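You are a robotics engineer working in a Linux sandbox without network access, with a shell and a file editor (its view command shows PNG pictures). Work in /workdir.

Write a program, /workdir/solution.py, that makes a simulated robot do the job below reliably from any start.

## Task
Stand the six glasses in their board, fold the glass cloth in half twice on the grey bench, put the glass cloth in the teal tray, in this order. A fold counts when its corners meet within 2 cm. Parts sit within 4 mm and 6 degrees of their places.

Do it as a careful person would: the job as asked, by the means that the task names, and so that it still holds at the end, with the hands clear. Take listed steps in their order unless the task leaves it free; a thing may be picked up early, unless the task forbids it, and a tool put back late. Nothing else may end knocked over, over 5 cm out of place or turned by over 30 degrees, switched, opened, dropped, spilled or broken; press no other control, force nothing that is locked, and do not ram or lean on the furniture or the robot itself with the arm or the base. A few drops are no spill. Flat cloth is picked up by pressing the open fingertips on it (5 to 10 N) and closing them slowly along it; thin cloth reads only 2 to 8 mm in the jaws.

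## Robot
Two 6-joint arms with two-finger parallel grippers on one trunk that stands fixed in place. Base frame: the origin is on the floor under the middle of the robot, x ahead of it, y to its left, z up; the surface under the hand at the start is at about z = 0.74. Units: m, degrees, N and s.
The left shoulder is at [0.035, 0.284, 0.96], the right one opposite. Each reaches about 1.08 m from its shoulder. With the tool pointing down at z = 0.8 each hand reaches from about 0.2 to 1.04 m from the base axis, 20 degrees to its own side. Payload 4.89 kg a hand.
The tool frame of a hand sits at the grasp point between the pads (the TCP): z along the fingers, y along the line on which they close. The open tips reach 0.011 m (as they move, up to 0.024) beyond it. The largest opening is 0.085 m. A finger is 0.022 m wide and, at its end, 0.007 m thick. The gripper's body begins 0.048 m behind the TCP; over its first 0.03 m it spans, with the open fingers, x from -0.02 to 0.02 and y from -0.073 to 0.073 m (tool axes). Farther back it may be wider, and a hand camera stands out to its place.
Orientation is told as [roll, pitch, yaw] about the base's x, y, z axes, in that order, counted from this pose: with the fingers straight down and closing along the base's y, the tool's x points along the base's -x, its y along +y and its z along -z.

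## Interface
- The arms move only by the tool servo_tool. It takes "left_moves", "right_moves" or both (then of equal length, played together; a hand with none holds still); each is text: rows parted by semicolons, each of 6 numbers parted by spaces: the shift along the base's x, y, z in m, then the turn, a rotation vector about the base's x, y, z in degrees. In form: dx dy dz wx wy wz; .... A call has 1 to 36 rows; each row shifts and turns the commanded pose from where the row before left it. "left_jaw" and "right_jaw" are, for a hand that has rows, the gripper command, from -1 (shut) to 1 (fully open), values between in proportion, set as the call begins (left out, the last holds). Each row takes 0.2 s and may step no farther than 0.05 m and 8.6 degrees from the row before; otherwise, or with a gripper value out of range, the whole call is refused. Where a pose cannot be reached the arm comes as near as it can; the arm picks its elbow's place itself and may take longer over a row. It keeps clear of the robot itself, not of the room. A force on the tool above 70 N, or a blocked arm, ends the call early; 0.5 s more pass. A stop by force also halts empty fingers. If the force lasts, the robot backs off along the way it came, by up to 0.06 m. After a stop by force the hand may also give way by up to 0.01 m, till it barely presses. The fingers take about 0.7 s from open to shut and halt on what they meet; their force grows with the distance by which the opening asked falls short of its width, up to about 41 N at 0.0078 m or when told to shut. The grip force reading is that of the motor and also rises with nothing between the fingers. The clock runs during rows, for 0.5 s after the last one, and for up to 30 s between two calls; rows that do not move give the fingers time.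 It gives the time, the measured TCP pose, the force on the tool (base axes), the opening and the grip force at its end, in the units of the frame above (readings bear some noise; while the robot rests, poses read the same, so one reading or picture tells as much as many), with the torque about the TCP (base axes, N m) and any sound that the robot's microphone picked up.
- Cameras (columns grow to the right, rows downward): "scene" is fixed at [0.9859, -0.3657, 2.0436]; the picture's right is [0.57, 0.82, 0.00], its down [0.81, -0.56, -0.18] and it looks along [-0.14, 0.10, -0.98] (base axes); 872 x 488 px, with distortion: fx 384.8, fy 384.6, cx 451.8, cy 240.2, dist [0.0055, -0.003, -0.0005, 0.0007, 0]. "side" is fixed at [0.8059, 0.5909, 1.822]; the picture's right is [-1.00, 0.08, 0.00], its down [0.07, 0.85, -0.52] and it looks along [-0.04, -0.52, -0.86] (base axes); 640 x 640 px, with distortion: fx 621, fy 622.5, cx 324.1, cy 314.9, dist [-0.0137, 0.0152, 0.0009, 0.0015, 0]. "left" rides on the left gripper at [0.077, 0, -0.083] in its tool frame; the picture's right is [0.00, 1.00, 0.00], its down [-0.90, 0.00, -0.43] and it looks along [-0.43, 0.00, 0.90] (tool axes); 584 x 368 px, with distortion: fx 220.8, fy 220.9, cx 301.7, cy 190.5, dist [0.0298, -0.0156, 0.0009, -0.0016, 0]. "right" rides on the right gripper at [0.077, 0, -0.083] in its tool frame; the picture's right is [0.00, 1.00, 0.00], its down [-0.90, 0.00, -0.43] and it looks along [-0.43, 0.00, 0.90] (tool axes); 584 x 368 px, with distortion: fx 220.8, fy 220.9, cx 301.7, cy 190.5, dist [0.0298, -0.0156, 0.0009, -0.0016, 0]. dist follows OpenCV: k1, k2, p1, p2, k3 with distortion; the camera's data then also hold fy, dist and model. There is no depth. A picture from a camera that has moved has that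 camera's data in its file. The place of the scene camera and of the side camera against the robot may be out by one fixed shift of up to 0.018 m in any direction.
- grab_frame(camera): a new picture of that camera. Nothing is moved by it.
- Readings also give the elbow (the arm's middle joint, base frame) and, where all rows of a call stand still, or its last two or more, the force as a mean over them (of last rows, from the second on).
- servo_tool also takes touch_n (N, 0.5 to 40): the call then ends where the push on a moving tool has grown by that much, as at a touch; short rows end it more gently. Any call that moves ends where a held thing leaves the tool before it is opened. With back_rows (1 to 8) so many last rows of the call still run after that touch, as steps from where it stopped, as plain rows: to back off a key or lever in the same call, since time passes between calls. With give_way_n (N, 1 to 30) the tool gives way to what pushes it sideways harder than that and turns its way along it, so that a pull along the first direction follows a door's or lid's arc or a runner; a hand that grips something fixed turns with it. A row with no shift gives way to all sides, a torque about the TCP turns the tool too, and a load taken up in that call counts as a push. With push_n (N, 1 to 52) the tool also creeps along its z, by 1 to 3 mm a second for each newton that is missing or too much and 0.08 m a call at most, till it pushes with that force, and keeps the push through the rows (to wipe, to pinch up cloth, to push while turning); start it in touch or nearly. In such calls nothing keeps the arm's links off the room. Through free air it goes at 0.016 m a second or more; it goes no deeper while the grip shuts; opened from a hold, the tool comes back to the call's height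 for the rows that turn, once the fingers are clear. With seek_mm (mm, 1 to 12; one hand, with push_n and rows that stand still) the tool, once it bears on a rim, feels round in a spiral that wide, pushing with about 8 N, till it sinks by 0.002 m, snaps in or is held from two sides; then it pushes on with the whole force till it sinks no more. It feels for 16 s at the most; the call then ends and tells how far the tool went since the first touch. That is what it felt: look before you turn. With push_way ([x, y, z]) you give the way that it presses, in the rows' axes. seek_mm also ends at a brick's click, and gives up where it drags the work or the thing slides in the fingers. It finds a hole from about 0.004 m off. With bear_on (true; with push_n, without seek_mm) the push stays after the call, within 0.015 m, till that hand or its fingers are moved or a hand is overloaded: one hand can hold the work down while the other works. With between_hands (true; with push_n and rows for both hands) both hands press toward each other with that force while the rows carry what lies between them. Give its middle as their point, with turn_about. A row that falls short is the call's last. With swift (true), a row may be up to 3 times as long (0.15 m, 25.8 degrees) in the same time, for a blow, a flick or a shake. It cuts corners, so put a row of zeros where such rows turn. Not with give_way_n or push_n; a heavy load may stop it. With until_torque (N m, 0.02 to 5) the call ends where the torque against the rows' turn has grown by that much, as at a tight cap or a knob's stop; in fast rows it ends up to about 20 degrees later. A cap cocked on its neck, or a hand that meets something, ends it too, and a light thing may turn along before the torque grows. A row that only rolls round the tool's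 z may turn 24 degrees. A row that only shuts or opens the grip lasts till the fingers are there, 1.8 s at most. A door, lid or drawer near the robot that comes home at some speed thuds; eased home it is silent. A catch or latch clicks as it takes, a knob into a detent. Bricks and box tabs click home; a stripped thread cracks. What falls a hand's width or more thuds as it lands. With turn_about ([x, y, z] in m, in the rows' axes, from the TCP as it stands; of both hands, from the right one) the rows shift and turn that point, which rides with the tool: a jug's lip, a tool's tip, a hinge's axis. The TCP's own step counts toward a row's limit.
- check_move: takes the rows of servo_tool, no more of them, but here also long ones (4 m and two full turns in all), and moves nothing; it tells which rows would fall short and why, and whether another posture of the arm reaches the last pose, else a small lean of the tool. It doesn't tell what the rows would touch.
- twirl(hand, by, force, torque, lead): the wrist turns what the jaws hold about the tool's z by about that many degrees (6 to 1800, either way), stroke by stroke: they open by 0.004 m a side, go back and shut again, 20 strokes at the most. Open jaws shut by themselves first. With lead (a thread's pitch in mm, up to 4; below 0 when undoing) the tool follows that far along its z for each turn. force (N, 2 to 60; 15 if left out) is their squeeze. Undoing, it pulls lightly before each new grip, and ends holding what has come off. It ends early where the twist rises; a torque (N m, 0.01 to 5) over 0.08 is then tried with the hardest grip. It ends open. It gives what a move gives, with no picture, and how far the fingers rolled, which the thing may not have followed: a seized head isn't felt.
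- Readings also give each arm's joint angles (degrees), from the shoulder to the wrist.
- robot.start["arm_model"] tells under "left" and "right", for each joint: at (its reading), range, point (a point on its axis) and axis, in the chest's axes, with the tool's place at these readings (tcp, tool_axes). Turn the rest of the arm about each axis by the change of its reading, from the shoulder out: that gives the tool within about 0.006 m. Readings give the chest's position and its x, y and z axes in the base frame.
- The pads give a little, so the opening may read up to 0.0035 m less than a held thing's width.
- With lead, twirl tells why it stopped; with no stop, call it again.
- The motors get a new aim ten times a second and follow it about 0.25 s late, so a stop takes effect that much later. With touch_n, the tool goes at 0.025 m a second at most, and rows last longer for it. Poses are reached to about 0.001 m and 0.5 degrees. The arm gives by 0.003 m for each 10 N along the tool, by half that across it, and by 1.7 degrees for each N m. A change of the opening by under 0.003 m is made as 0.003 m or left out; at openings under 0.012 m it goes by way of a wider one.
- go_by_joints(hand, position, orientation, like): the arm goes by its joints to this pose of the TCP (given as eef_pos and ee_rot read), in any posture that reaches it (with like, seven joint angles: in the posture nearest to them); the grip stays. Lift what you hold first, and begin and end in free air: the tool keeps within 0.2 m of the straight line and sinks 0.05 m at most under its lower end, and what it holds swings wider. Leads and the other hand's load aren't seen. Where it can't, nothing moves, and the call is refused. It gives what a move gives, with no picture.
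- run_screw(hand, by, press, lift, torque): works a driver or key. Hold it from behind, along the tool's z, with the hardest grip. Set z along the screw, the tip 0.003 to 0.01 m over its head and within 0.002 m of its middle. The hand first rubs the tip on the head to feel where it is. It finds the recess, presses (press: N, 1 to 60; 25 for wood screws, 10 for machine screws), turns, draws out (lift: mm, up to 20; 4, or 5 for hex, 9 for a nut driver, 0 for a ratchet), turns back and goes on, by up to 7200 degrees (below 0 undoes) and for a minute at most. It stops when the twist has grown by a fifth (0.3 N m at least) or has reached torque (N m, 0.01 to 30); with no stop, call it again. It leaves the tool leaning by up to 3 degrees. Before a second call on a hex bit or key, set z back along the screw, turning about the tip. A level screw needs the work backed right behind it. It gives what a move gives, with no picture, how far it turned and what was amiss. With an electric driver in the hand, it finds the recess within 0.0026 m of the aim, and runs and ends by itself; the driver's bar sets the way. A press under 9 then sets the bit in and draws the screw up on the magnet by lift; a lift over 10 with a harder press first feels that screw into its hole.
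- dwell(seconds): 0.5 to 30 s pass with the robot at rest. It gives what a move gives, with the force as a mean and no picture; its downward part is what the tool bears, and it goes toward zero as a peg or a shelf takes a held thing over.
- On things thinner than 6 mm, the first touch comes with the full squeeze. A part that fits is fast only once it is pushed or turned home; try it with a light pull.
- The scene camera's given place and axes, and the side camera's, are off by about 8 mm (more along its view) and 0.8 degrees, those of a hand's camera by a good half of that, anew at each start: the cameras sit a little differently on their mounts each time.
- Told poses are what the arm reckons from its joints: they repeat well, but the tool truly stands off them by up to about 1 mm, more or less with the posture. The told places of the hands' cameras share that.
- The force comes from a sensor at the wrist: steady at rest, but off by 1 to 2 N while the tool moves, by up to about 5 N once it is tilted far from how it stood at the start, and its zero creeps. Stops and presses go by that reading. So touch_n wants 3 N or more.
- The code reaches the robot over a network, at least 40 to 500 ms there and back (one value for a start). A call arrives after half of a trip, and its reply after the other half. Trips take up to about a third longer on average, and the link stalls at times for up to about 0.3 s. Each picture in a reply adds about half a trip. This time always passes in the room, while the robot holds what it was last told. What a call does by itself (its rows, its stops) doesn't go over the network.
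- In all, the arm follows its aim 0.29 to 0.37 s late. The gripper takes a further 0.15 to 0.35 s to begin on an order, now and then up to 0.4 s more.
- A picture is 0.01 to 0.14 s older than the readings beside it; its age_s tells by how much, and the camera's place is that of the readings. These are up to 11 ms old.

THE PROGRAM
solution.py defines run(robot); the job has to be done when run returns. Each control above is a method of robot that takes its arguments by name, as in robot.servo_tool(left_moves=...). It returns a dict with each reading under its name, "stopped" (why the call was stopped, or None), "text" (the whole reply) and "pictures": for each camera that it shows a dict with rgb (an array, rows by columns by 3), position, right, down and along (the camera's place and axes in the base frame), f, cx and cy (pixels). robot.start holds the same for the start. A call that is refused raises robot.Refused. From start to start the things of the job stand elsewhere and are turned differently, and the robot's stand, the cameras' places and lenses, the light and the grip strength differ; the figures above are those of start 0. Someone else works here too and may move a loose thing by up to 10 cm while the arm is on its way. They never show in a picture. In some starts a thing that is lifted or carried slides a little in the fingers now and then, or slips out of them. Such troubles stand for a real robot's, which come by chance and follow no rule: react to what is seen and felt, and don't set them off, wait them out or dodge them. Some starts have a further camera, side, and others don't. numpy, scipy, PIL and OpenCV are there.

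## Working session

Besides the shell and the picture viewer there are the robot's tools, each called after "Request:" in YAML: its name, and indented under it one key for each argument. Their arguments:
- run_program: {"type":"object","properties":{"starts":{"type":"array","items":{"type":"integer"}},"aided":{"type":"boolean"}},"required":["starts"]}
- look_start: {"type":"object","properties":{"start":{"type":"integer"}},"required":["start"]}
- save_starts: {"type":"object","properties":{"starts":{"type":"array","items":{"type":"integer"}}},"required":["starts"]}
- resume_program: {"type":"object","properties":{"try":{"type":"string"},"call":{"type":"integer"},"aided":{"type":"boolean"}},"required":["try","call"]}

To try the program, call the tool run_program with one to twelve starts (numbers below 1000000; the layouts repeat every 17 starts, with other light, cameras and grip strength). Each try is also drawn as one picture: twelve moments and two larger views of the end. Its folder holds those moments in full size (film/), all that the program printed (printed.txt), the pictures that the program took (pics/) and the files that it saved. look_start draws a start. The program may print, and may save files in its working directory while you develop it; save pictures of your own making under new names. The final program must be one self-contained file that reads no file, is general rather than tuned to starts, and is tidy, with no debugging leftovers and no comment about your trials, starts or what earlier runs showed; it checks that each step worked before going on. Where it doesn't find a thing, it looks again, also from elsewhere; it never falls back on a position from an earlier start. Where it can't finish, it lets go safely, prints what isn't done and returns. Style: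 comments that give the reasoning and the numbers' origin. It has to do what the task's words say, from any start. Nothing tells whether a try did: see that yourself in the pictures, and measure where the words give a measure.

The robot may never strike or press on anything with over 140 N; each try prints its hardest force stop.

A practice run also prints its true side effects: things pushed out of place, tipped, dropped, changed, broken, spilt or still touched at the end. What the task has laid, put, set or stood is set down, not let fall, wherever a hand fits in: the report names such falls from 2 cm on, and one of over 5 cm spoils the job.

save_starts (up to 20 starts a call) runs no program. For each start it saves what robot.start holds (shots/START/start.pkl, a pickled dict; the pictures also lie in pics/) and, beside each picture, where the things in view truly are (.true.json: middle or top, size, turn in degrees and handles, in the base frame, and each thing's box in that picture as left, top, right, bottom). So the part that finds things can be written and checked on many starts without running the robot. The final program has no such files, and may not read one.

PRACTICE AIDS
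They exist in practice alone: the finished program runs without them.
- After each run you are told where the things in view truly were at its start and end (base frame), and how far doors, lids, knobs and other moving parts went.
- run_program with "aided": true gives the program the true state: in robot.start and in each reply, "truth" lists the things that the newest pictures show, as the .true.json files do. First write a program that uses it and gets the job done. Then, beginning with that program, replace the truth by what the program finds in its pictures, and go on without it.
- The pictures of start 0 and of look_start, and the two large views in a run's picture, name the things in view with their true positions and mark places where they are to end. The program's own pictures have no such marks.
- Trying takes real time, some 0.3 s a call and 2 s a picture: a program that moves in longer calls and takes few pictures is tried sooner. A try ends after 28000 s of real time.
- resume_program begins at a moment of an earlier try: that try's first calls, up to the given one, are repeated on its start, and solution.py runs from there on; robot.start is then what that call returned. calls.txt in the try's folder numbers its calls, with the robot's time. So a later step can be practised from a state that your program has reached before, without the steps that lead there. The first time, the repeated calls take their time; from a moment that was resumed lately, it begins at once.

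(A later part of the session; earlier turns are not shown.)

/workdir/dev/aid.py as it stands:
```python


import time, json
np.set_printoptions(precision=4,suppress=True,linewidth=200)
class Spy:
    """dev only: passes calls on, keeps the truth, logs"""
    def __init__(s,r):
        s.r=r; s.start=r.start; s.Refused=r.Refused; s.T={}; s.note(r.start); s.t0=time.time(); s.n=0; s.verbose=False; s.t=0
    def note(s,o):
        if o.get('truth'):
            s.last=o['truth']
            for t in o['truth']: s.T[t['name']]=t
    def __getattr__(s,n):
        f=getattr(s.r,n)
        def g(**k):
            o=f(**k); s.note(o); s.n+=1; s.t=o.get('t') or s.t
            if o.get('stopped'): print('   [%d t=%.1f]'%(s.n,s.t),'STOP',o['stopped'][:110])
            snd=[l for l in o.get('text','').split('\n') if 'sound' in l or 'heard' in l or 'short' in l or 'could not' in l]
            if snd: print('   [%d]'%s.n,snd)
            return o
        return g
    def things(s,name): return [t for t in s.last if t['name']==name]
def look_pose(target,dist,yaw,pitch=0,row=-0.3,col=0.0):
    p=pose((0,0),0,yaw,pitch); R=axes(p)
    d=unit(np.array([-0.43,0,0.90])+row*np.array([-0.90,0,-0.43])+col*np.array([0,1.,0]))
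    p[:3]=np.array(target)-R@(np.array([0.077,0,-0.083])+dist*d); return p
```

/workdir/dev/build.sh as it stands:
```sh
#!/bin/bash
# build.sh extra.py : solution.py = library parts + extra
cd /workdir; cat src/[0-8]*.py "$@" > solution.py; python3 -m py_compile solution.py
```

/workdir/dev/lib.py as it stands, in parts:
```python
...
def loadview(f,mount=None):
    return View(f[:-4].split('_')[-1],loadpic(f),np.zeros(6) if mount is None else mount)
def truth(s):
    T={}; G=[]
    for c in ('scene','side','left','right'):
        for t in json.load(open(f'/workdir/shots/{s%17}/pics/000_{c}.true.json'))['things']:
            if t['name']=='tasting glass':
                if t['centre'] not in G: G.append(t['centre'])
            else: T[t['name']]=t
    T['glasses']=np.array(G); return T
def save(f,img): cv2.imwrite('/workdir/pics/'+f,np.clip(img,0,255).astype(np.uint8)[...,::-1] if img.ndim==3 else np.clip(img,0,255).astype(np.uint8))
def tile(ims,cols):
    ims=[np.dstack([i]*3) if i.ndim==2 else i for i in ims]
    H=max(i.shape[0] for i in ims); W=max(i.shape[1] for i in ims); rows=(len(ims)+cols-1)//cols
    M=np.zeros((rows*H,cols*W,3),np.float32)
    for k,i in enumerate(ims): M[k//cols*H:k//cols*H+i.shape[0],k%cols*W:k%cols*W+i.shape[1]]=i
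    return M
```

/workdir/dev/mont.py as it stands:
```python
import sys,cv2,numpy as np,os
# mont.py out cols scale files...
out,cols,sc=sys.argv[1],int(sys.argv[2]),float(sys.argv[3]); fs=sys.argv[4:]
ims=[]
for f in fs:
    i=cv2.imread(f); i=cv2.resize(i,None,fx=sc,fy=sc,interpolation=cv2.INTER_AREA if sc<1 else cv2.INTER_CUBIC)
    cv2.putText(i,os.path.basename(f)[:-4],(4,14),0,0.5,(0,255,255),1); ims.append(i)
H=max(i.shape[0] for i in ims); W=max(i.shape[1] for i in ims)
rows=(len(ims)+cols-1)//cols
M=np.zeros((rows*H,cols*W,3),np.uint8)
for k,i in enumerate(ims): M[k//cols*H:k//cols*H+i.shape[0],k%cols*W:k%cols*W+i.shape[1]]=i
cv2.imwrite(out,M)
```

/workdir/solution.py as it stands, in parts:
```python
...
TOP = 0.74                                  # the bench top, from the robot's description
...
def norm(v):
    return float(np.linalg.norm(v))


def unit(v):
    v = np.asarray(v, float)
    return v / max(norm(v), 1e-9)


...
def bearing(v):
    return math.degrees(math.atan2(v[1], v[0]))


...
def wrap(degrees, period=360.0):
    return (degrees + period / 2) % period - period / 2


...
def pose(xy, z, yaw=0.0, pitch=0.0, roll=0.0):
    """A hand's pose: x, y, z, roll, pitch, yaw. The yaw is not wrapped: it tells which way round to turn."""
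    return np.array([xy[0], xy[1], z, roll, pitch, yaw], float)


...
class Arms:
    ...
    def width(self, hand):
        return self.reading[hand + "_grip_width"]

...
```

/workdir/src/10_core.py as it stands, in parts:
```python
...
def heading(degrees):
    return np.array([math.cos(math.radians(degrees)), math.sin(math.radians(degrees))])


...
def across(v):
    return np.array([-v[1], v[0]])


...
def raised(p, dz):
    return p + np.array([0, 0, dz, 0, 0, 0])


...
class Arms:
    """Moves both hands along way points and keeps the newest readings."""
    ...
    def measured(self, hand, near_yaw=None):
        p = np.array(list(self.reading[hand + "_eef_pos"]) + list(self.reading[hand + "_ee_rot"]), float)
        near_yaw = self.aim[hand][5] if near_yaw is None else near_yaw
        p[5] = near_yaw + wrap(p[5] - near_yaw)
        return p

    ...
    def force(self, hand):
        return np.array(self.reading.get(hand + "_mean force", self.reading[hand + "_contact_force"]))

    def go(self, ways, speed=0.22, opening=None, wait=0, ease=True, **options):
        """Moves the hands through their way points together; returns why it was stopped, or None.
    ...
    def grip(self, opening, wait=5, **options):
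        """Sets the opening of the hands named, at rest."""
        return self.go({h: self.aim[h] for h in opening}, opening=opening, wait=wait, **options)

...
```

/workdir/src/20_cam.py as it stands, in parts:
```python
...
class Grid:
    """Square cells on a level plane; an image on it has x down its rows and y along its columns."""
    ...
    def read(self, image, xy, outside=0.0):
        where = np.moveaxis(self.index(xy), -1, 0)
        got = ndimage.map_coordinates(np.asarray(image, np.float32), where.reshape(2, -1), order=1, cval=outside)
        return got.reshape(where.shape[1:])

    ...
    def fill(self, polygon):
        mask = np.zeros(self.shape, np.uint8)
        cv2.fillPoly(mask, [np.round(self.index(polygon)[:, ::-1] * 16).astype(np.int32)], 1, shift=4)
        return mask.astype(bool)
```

View /workdir/pics/m.png

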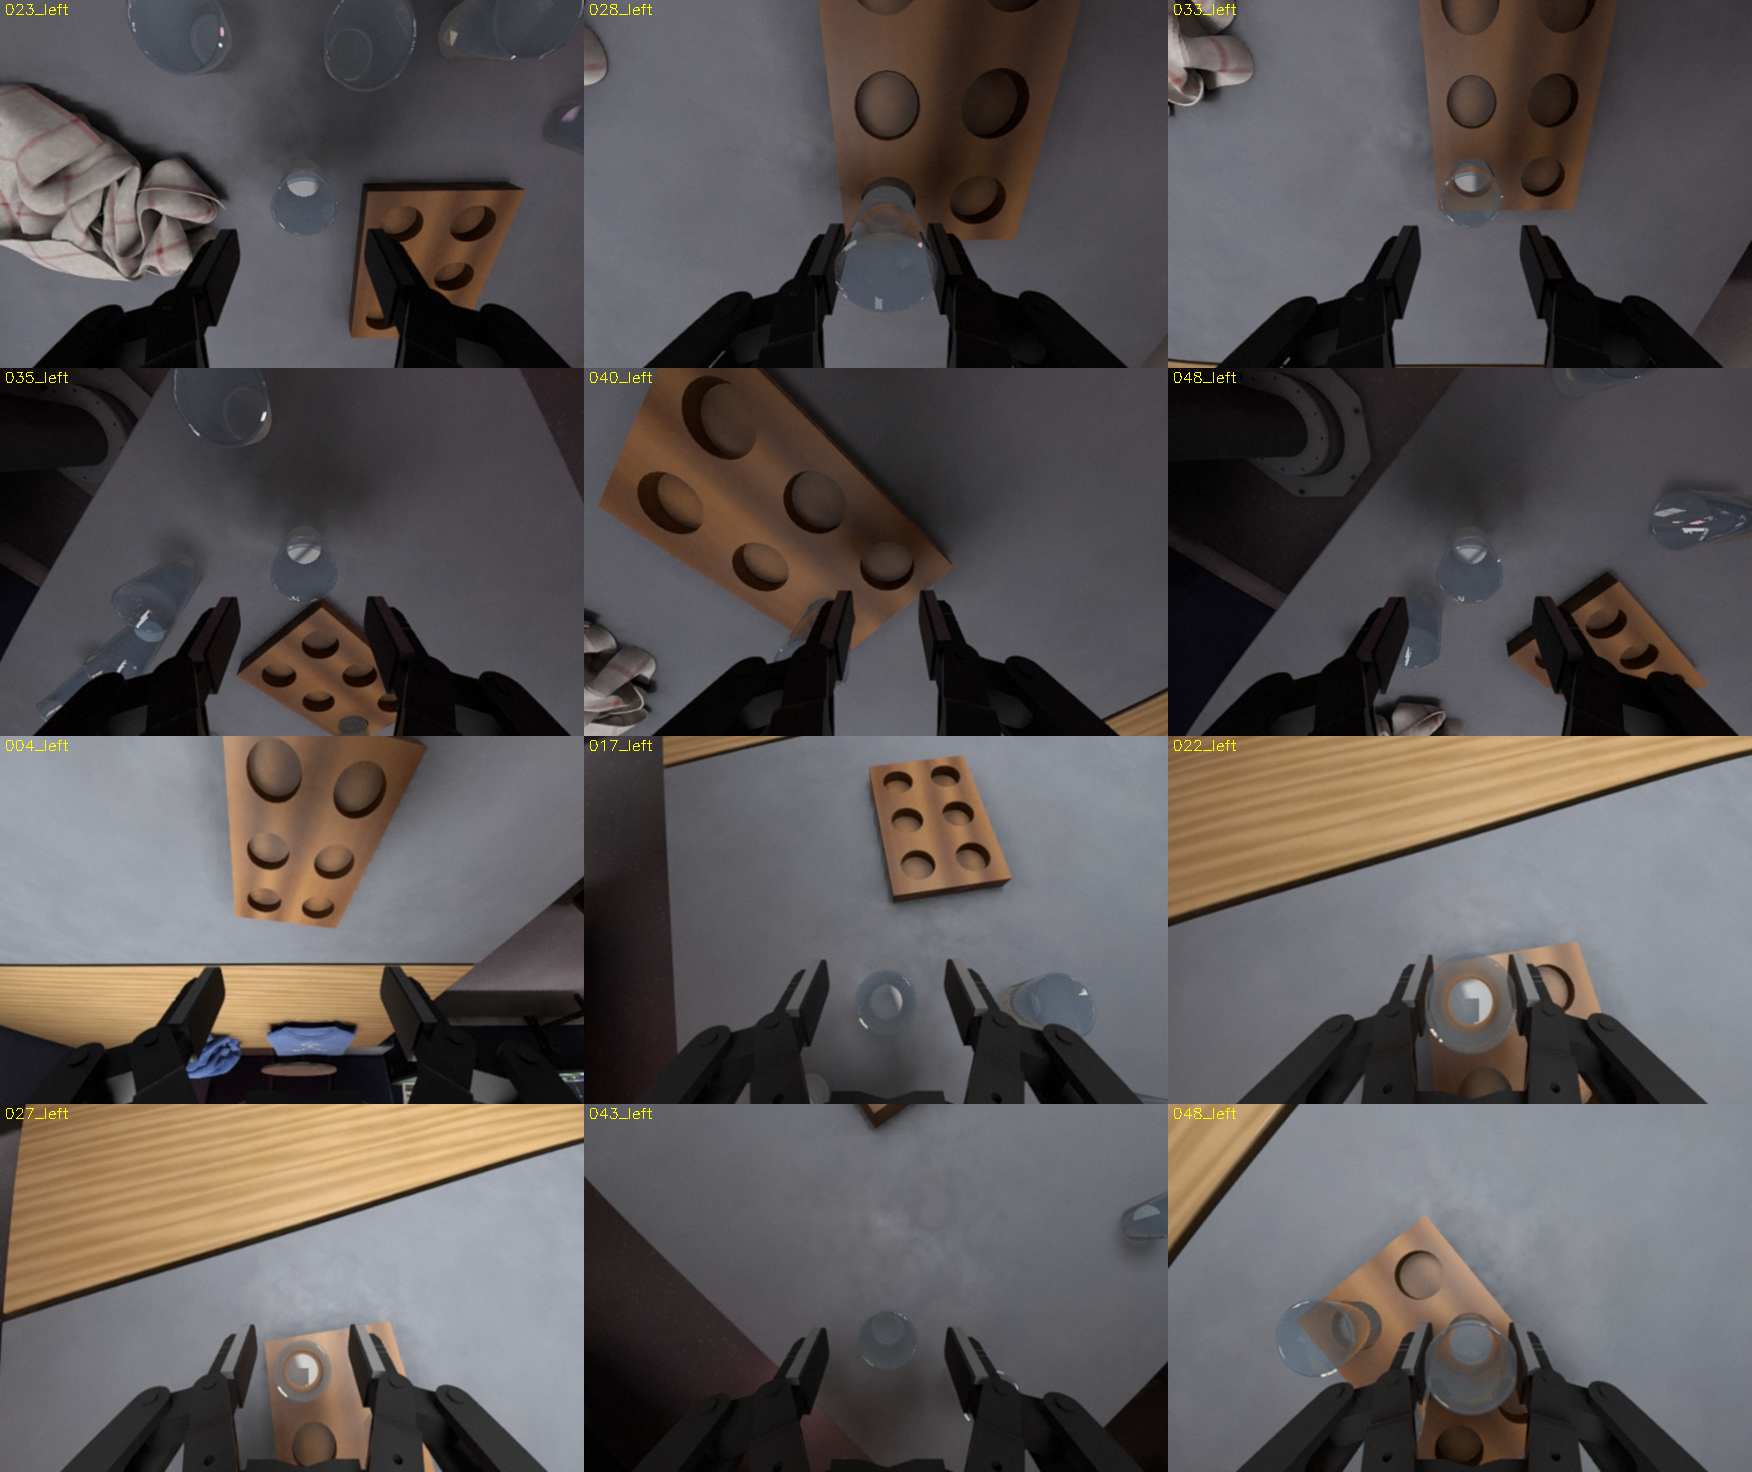

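```bash
cd /workdir; sed -n 26,33p runs/004_start13/calls.txt; cat > dev/x.py <<'E'

def run(robot):
    robot=Spy(robot); A=Arms(robot); h='left'
    def show():
        robot.grab_frame(camera=h)
        print(robot.t,A.measured(h)[:3],A.force(h),[(t['centre'],t['tilt']) for t in robot.things('tasting glass') if t['centre'][1]>0.35 and t['centre'][0]>0.52])
    show()
    for k in range(6):
        A.go({h:raised(A.aim[h],-0.01)},speed=0.05); show()
    A.grip({h:0.036},wait=4); show()
E
dev/build.sh dev/aid.py dev/x.py
```

```text
26 49.0 s grab_frame
27 51.7 s servo_tool
28 51.9 s grab_frame
29 53.6 s servo_tool
30 55.8 s servo_tool
31 58.8 s servo_tool
32 59.0 s grab_frame
33 61.3 s servo_tool
```

Request:
resume_program:
  try: "runs/004_start13"
  call: 28
  aided: true

```text
start 13: the program ran to its end; ended at 63 s after 15 calls; force stops 0; side effects: none; picture: runs/005_start13/film.png
truly, at the start (base frame, m): tasting board middle [0.737, 0.31, 0.75], turned -180.0 degrees; tasting glass middle [0.53, 0.127, 0.77], turned 22.0 degrees; tasting glass middle [0.524, 0.303, 0.77], turned 49.0 degrees; tasting glass middle [0.538, 0.222, 0.77], turned -60.0 degrees; tasting glass middle [0.586, 0.404, 0.77], turned -4.0 degrees; tasting glass middle [0.487, 0.446, 0.77], turned 46.0 degrees; tasting glass middle [0.633, 0.189, 0.77], turned 57.0 degrees; glass cloth middle [0.656, 0.014, 0.76], its own corners [[0.661, 0.115, 0.752], [0.726, 0.056, 0.742], [0.669, 0.001, 0.787], [0.541, -0.053, 0.743]], 26% lying open; grey bench top [0.78, 0.0, 0.74], turned -90.0 degrees; linen tray top [0.773, -0.403, 0.744], turned -102.0 degrees; teal tray middle [0.773, -0.403, 0.752], turned -102.0 degrees
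truly, at the end (base frame, m): tasting board middle [0.737, 0.31, 0.75], turned -180.0 degrees; tasting glass middle [0.53, 0.127, 0.77], turned 22.0 degrees; tasting glass middle [0.524, 0.303, 0.77], turned 49.0 degrees; tasting glass middle [0.538, 0.222, 0.77], turned -60.0 degrees; tasting glass middle [0.648, 0.464, 0.77], turned -5.0 degrees; tasting glass middle [0.487, 0.446, 0.77], turned 46.0 degrees; tasting glass middle [0.801, 0.277, 0.776], turned 57.0 degrees; glass cloth middle [0.656, 0.014, 0.76], its own corners [[0.661, 0.115, 0.752], [0.726, 0.056, 0.742], [0.669, 0.001, 0.787], [0.541, -0.053, 0.743]], 26% lying open; grey bench top [0.78, 0.0, 0.74], turned -90.0 degrees; linen tray top [0.773, -0.403, 0.744], turned -102.0 degrees; teal tray middle [0.773, -0.403, 0.752], turned -102.0 degrees
0 [0.5859 0.4033 0.8556] [ 0.7 -0.1  0.2] [([0.586, 0.404, 0.77], 0)]
53.4 [0.5858 0.4034 0.8458] [ 0.2 -0.1  0.2] [([0.632, 0.449, 0.77], 0)]
54.6 [0.5863 0.4035 0.836 ] [ 0.4 -0.1  0.4] [([0.648, 0.464, 0.77], 0)]
56.0 [0.5862 0.4035 0.8259] [ 0.3 -0.6  0.3] [([0.648, 0.464, 0.77], 0)]
57.3 [0.586  0.4034 0.8159] [-0.1  0.3  1.1] [([0.648, 0.464, 0.77], 0)]
58.6 [0.5862 0.4033 0.8062] [0.5 0.3 0.9] [([0.648, 0.464, 0.77], 0)]
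59.9 [0.5861 0.4037 0.7961] [-0.3 -0.4  0.3] [([0.648, 0.464, 0.77], 0)]
62.4 [0.5861 0.4037 0.7961] [-0.19 -0.35  0.36] [([0.648, 0.464, 0.77], 0)]
```

```bash
cd /workdir
cat > dev/cl.py <<'E'

def tip(w): return float(np.interp(w,[0,0.02,0.043,0.066,0.085],[0.0240,0.0236,0.0217,0.017,0.011]))
def corners(robot,cam='side',tag=''):
    robot.grab_frame(camera=cam); c=robot.T['glass cloth']; C=np.array(c['own_corners'])
    print(tag,'[%d] t=%.0f'%(robot.n,robot.t),C.tolist(),'open',c['lies_open'],'top',c['top_z'],{k:v for k,v in c.items() if k not in('name','centre','corners','own_corners','lies_open','top_z')}); return C
def pinch(A,spots,w=0.035,push=6):
    """spots: hand->(xy,yaw,pitch)"""
    P={h:pose(s[0],TOP+tip(w)+0.004,s[1],s[2] if len(s)>2 else 0) for h,s in spots.items()}
    A.go({h:raised(p,0.06) for h,p in P.items()},opening={h:w for h in P})
    A.go(P,speed=0.12)
    A.go(P,wait=3,push_n=push); print('  press',[(A.measured(h)[2],A.force(h)[2]) for h in P],A.reading['t'])
    A.grip({h:0 for h in P},wait=2,push_n=push); print('  shut',[(A.measured(h)[2],A.force(h)[2],A.width(h),A.reading[h+'_grasp_force']) for h in P],A.reading['t'])
def near_yaw(y,ref=0,period=180): return ref+wrap(y-ref,period)
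E
cat > dev/x.py <<'E'

def run(robot):
    robot=Spy(robot); A=Arms(robot)
    C=corners(robot,'scene'); m=np.array(robot.T['glass cloth']['centre'])
    u=unit((m-C[3])[:2]); 
    pinch(A,{'right':(C[3,:2]+0.02*u,near_yaw(bearing(u)))})
    y=A.aim['right'][5]
    A.go({'right':[raised(A.aim['right'],0.1),pose((0.62,-0.15),1.1,y),pose((0.62,0.0),1.26,y)]},speed=0.15,wait=3); corners(robot,tag='hang')
    A.go({'right':[pose((0.62,0.0),1.21,y),pose((0.62,-0.12),1.05,y),pose((0.62,-0.30),0.92,y),pose((0.62,-0.42),0.88,y)]},speed=0.12,wait=1); C=corners(robot,tag='laid')
    u=unit(A.aim['right'][:2]-C[1,:2])
    A.go({'left':look_pose(C[1],0.25,near_yaw(bearing(u),-30))}); robot.grab_frame(camera='left')
    pinch(A,{'left':(C[1,:2]+0.02*u,near_yaw(bearing(u),-30))})
    yl=A.aim['left'][5]
    A.go({'left':[raised(A.aim['left'],0.1),pose((0.6,0.05),1.05,-90)],'right':[raised(A.aim['right'],0.05),pose((0.6,-0.33),1.05,90)]},speed=0.12); corners(robot,tag='two')
    for k in range(5):
        A.go({'left':A.aim['left']+[0,0.01,0,0,0,0],'right':A.aim['right']-[0,0.01,0,0,0,0]},speed=0.05,wait=2)
        print(norm(A.measured('left')[:3]-A.measured('right')[:3]),A.force('left'),A.force('right'),A.width('left'),A.width('right'))
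        if A.force('right')[1]-A.force('left')[1]>4: break
    corners(robot,tag='taut')
E
dev/build.sh dev/aid.py dev/cl.py dev/x.py
```

```text
(no output)
```

Request:
resume_program:
  try: "runs/004_start0"
  call: 79
  aided: true

```text
start 0: the program ran to its end; ended at 176 s after 21 calls; force stops 0; side effects: glass cloth is still touched; picture: runs/006_start0/film.png
truly, at the start (base frame, m): tasting board middle [0.894, 0.167, 0.75], turned -154.0 degrees; tasting glass middle [0.617, -0.039, 0.77], turned -131.0 degrees; tasting glass middle [0.7, 0.235, 0.77], turned 172.0 degrees; tasting glass middle [0.541, 0.29, 0.77], turned -137.0 degrees; tasting glass middle [0.581, 0.105, 0.77], turned -35.0 degrees; tasting glass middle [0.691, 0.316, 0.77], turned -8.0 degrees; tasting glass middle [0.746, -0.007, 0.77], turned -59.0 degrees; glass cloth middle [0.657, -0.157, 0.761], its own corners [[0.655, -0.058, 0.755], [0.741, -0.105, 0.742], [0.697, -0.145, 0.794], [0.507, -0.246, 0.744]], 26% lying open; grey bench top [0.83, -0.15, 0.74], turned -90.0 degrees; linen tray top [0.722, -0.43, 0.744], turned -93.0 degrees; teal tray middle [0.722, -0.43, 0.752], turned -93.0 degrees
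truly, at the end (base frame, m): tasting board middle [0.894, 0.167, 0.75], turned -154.0 degrees; tasting glass middle [0.851, 0.11, 0.776], turned -131.0 degrees; tasting glass middle [0.966, 0.164, 0.776], turned 170.0 degrees; tasting glass middle [0.823, 0.167, 0.776], turned -137.0 degrees; tasting glass middle [0.88, 0.194, 0.776], turned -35.0 degrees; tasting glass middle [0.909, 0.137, 0.776], turned -8.0 degrees; tasting glass middle [0.937, 0.223, 0.776], turned -59.0 degrees; glass cloth middle [0.603, -0.103, 0.963], its own corners [[0.624, -0.049, 0.777], [0.62, 0.113, 0.943], [0.611, -0.159, 0.843], [0.599, -0.368, 1.036]], 15% lying open; grey bench top [0.83, -0.15, 0.74], turned -90.0 degrees; linen tray top [0.722, -0.43, 0.744], turned -93.0 degrees; teal tray middle [0.722, -0.43, 0.752], turned -93.0 degrees
 [1] t=0 [[0.655, -0.058, 0.755], [0.741, -0.105, 0.742], [0.697, -0.145, 0.794], [0.507, -0.246, 0.744]] open 0.26 top 0.8 {}
  press [(np.float64(0.7645), np.float64(4.34))] 136.1
  shut [(np.float64(0.7657), np.float64(5.21), 0.0025, 10.7)] 142.0
hang [7] t=148 [[0.69, -0.016, 0.84], [0.624, 0.029, 0.741], [0.631, 0.011, 0.961], [0.612, -0.004, 1.247]] open 0.11 top 1.247 {}
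laid [9] t=154 [[0.69, -0.19, 0.741], [0.634, -0.037, 0.743], [0.63, -0.206, 0.749], [0.613, -0.424, 0.866]] open 0.33 top 0.866 {}
  press [(np.float64(0.7665), np.float64(5.58))] 161.9
  shut [(np.float64(0.7672), np.float64(5.97), 0.0028, 10.1)] 167.8
two [17] t=172 [[0.611, -0.031, 0.752], [0.624, 0.084, 0.943], [0.613, -0.113, 0.892], [0.599, -0.338, 1.036]] open 0.17 top 1.036 {}
0.40150628886731027 [-0.18 -1.33 -0.25] [-0.16  0.29 -0.27] 0.0028 0.0019
0.42120542494132246 [-0.36 -1.54 -0.39] [-0.16  1.09 -0.09] 0.0028 0.0019
0.43980578668316767 [-0.26 -3.12 -0.24] [0.04 2.58 0.04] 0.0028 0.0019
taut [21] t=176 [[0.624, -0.049, 0.777], [0.62, 0.113, 0.943], [0.609, -0.159, 0.843], [0.599, -0.368, 1.036]] open 0.15 top 1.036 {}
```

```bash
cd /workdir; ls runs/006_start0/pics/*.png | xargs -n1 basename | tr '\n' ' '; python3 dev/mont.py pics/m.png 3 0.9 $(ls runs/006_start0/pics/*.png | tail -5)
```

```text
099_scene.png 100_scene.png 107_side.png 110_side.png 112_left.png 119_side.png 123_side.png 
```

View /workdir/pics/m.png

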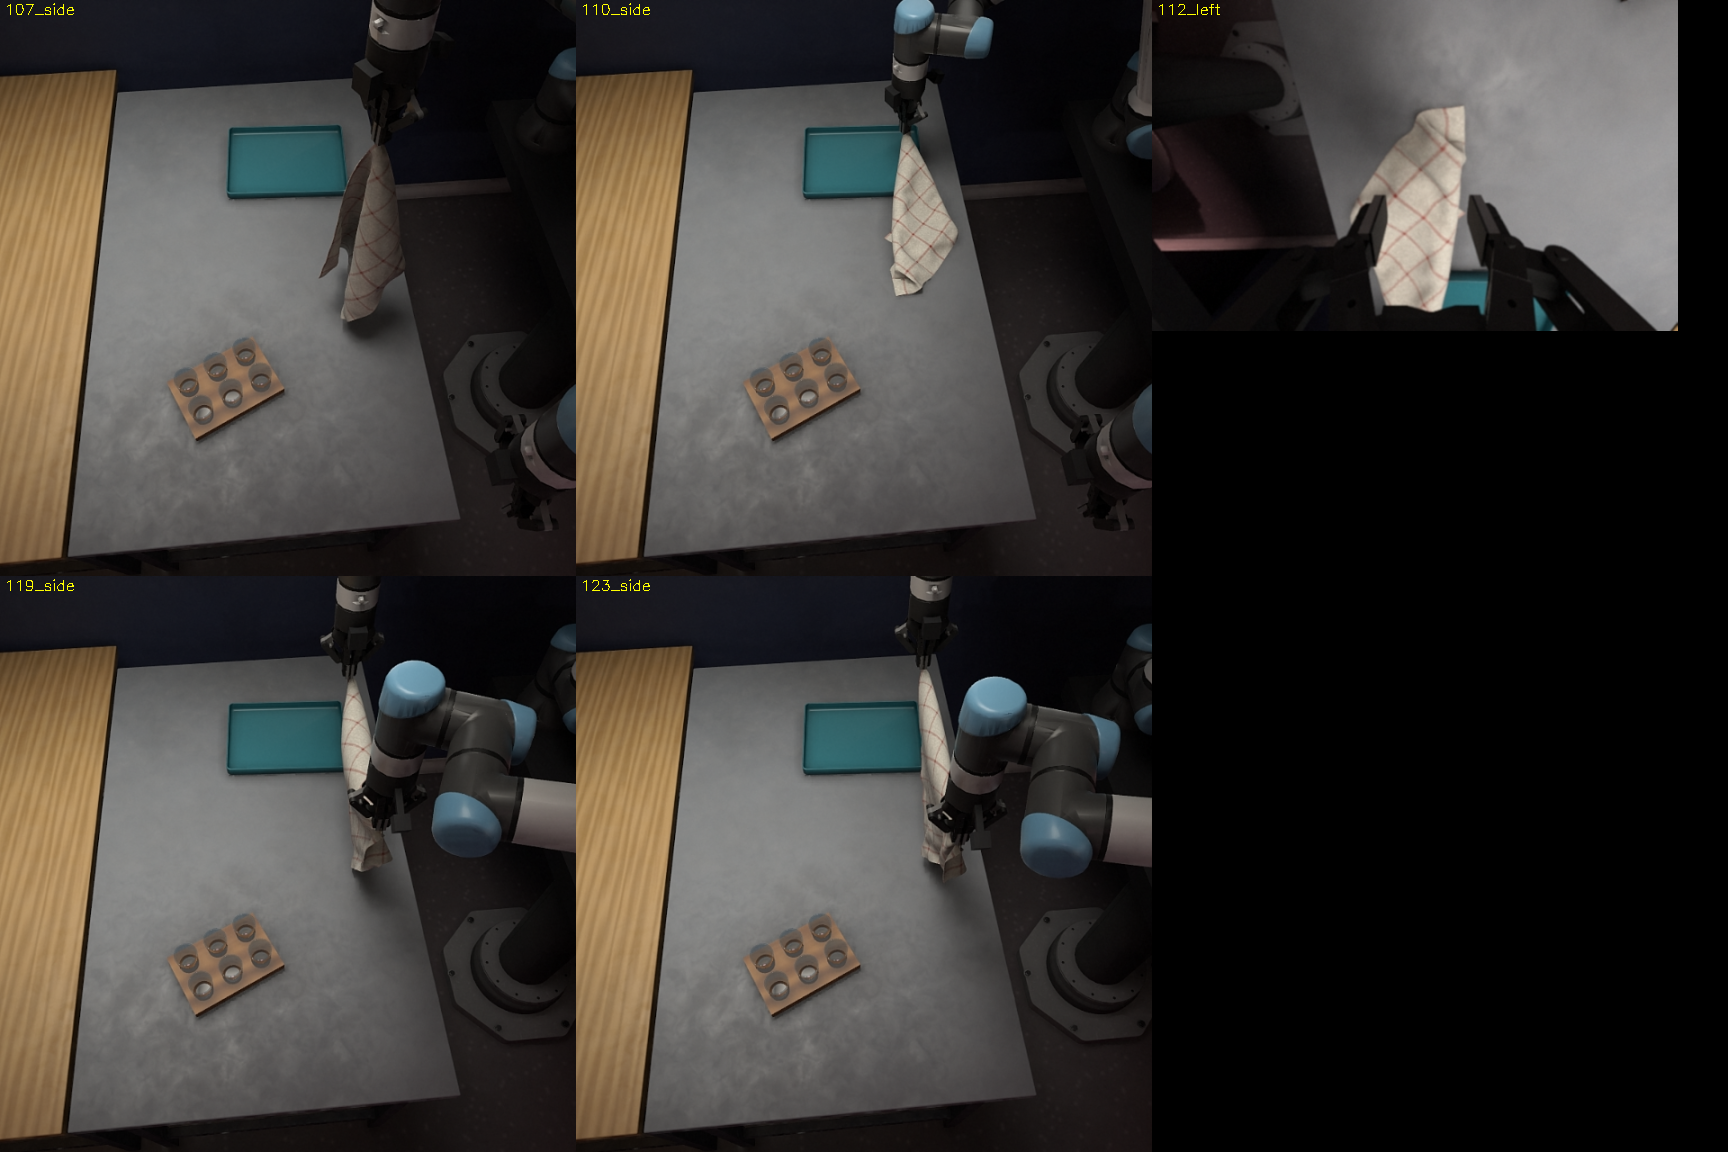

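```bash
cd /workdir; cat > dev/t_room.py <<'E'
import sys; sys.path.insert(0,'/workdir/dev')
from lib import *
def rect(c,yaw,size):
    u=heading(yaw); v=across(u); return np.array([np.array(c[:2])+a*u*size[0]/2+b*v*size[1]/2 for a,b in((1,1),(-1,1),(-1,-1),(1,-1))])
ims=[]
for s in range(17):
    T=truth(s); g=Grid([0.35,-0.8],[1.3,0.7],0.004)
    b=T['grey bench']; bench=g.fill(rect(b['top'],b['yaw'],b['size']))
    t=T['linen tray']; tray=g.fill(rect(t['top'],t['yaw'],(0.23,0.30)))
    d=T['tasting board']; board=g.fill(rect(d['centre'],d['yaw'],d['size']))
    free=bench&~tray&~board
    sd=(ndimage.distance_transform_edt(free)-ndimage.distance_transform_edt(~free))*g.cell
    best=[]
    X=np.stack(np.meshgrid(np.arange(0.55,0.95,0.01),np.arange(-0.35,0.4,0.01)),-1).reshape(-1,2)
    for yaw in range(0,180,5):
        R=rect((0,0),yaw,(0.42,0.30)); P=np.vstack([np.linspace(R[i],R[(i+1)%4],15) for i in range(4)]+[R*0.5,R*0])
        m=g.read(sd,X[:,None]+P,-1).min(1)
        C=X[:,None]+R
        rl=np.sort(np.linalg.norm(C-[0.06,0.42],axis=2),1)[:,2]; rr=np.sort(np.linalg.norm(C-[0.06,-0.42],axis=2),1)[:,2]
        sc=np.minimum(m,0.04)-0.3*np.maximum(0,np.maximum(rl,rr)-0.88)
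        k=sc.argmax(); best.append((sc[k],yaw,X[k],m[k],rl[k],rr[k]))
    k=max(best,key=lambda b:b[0]); print(s,'edge',b['top'][0]-0.34,'best yaw',k[1],k[2],'margin %.3f rl %.2f rr %.2f'%k[3:],'| yaw90 m %.3f'%best[18][3],'yaw0 m %.3f'%best[0][3])
    im=np.dstack([bench*100+board*150,bench*100+tray*100,bench*100+tray*100]).astype(np.float32); im[g.fill(rect(k[2],k[1],(0.42,0.30)))]+=80
    ims.append(im[::-1,::-1])
save('m.png',tile(ims,5))
E
python3 dev/t_room.py
python3 - <<'E'
import sys; sys.path.insert(0,'/workdir/dev')
from lib import *
ims=[]
for f in ['shots/32/pics/000_left.png','shots/1000/pics/000_right.png','shots/1002/pics/000_left.png','shots/16/pics/000_scene.png']:
    v=loadview(f); I=cv2.GaussianBlur(v.rgb,(0,0),0.8)[:368,:584]+8; L=np.log(I)
    y=(L[...,0]+L[...,1])/2-L[...,2]; r=L[...,0]-L[...,1]
    ims+= [I-8,128+y*500,128+r*500]
save('m2.png',tile(ims,3))
E
```

```text
0 edge 0.48999999999999994 best yaw 0 [ 0.73 -0.12] margin 0.034 rl 0.96 rr 0.89 | yaw90 m 0.006 yaw0 m 0.034
1 edge 0.44 best yaw 90 [ 0.6  -0.13] margin 0.012 rl 0.85 rr 0.69 | yaw90 m 0.012 yaw0 m -0.020
2 edge 0.44 best yaw 175 [0.7  0.06] margin 0.040 rl 0.89 rr 0.89 | yaw90 m 0.013 yaw0 m 0.042
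3 edge 0.54 best yaw 90 [0.73 0.02] margin 0.041 rl 0.84 rr 0.85 | yaw90 m 0.041 yaw0 m 0.042
4 edge 0.54 best yaw 90 [ 0.73 -0.05] margin 0.037 rl 0.86 rr 0.84 | yaw90 m 0.037 yaw0 m 0.042
5 edge 0.48999999999999994 best yaw 85 [ 0.7  -0.06] margin 0.046 rl 0.86 rr 0.78 | yaw90 m 0.040 yaw0 m 0.044
6 edge 0.44 best yaw 0 [ 0.69 -0.07] margin 0.042 rl 0.91 rr 0.86 | yaw90 m 0.000 yaw0 m 0.042
7 edge 0.44 best yaw 5 [ 0.7  -0.06] margin 0.040 rl 0.89 rr 0.89 | yaw90 m 0.022 yaw0 m 0.042
8 edge 0.5900000000000001 best yaw 90 [0.78 0.03] margin 0.044 rl 0.89 rr 0.90 | yaw90 m 0.044 yaw0 m 0.018
9 edge 0.48999999999999994 best yaw 90 [ 0.67 -0.12] margin 0.034 rl 0.88 rr 0.77 | yaw90 m 0.034 yaw0 m 0.043
10 edge 0.44 best yaw 10 [ 0.71 -0.21] margin 0.039 rl 0.94 rr 0.89 | yaw90 m 0.012 yaw0 m 0.040
11 edge 0.54 best yaw 0 [ 0.78 -0.08] margin 0.030 rl 0.99 rr 0.95 | yaw90 m -0.010 yaw0 m 0.030
12 edge 0.44 best yaw 75 [ 0.68 -0.06] margin 0.043 rl 0.88 rr 0.80 | yaw90 m 0.042 yaw0 m 0.040
13 edge 0.44 best yaw 85 [ 0.67 -0.01] margin 0.041 rl 0.81 rr 0.79 | yaw90 m 0.040 yaw0 m 0.042
14 edge 0.48999999999999994 best yaw 90 [ 0.65 -0.12] margin 0.014 rl 0.87 rr 0.75 | yaw90 m 0.014 yaw0 m 0.024
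15 edge 0.5900000000000001 best yaw 90 [0.76 0.1 ] margin 0.024 rl 0.86 rr 0.91 | yaw90 m 0.024 yaw0 m 0.040
16 edge 0.54 best yaw 90 [ 0.68 -0.09] margin -0.013 rl 0.86 rr 0.78 | yaw90 m -0.013 yaw0 m -0.022
```

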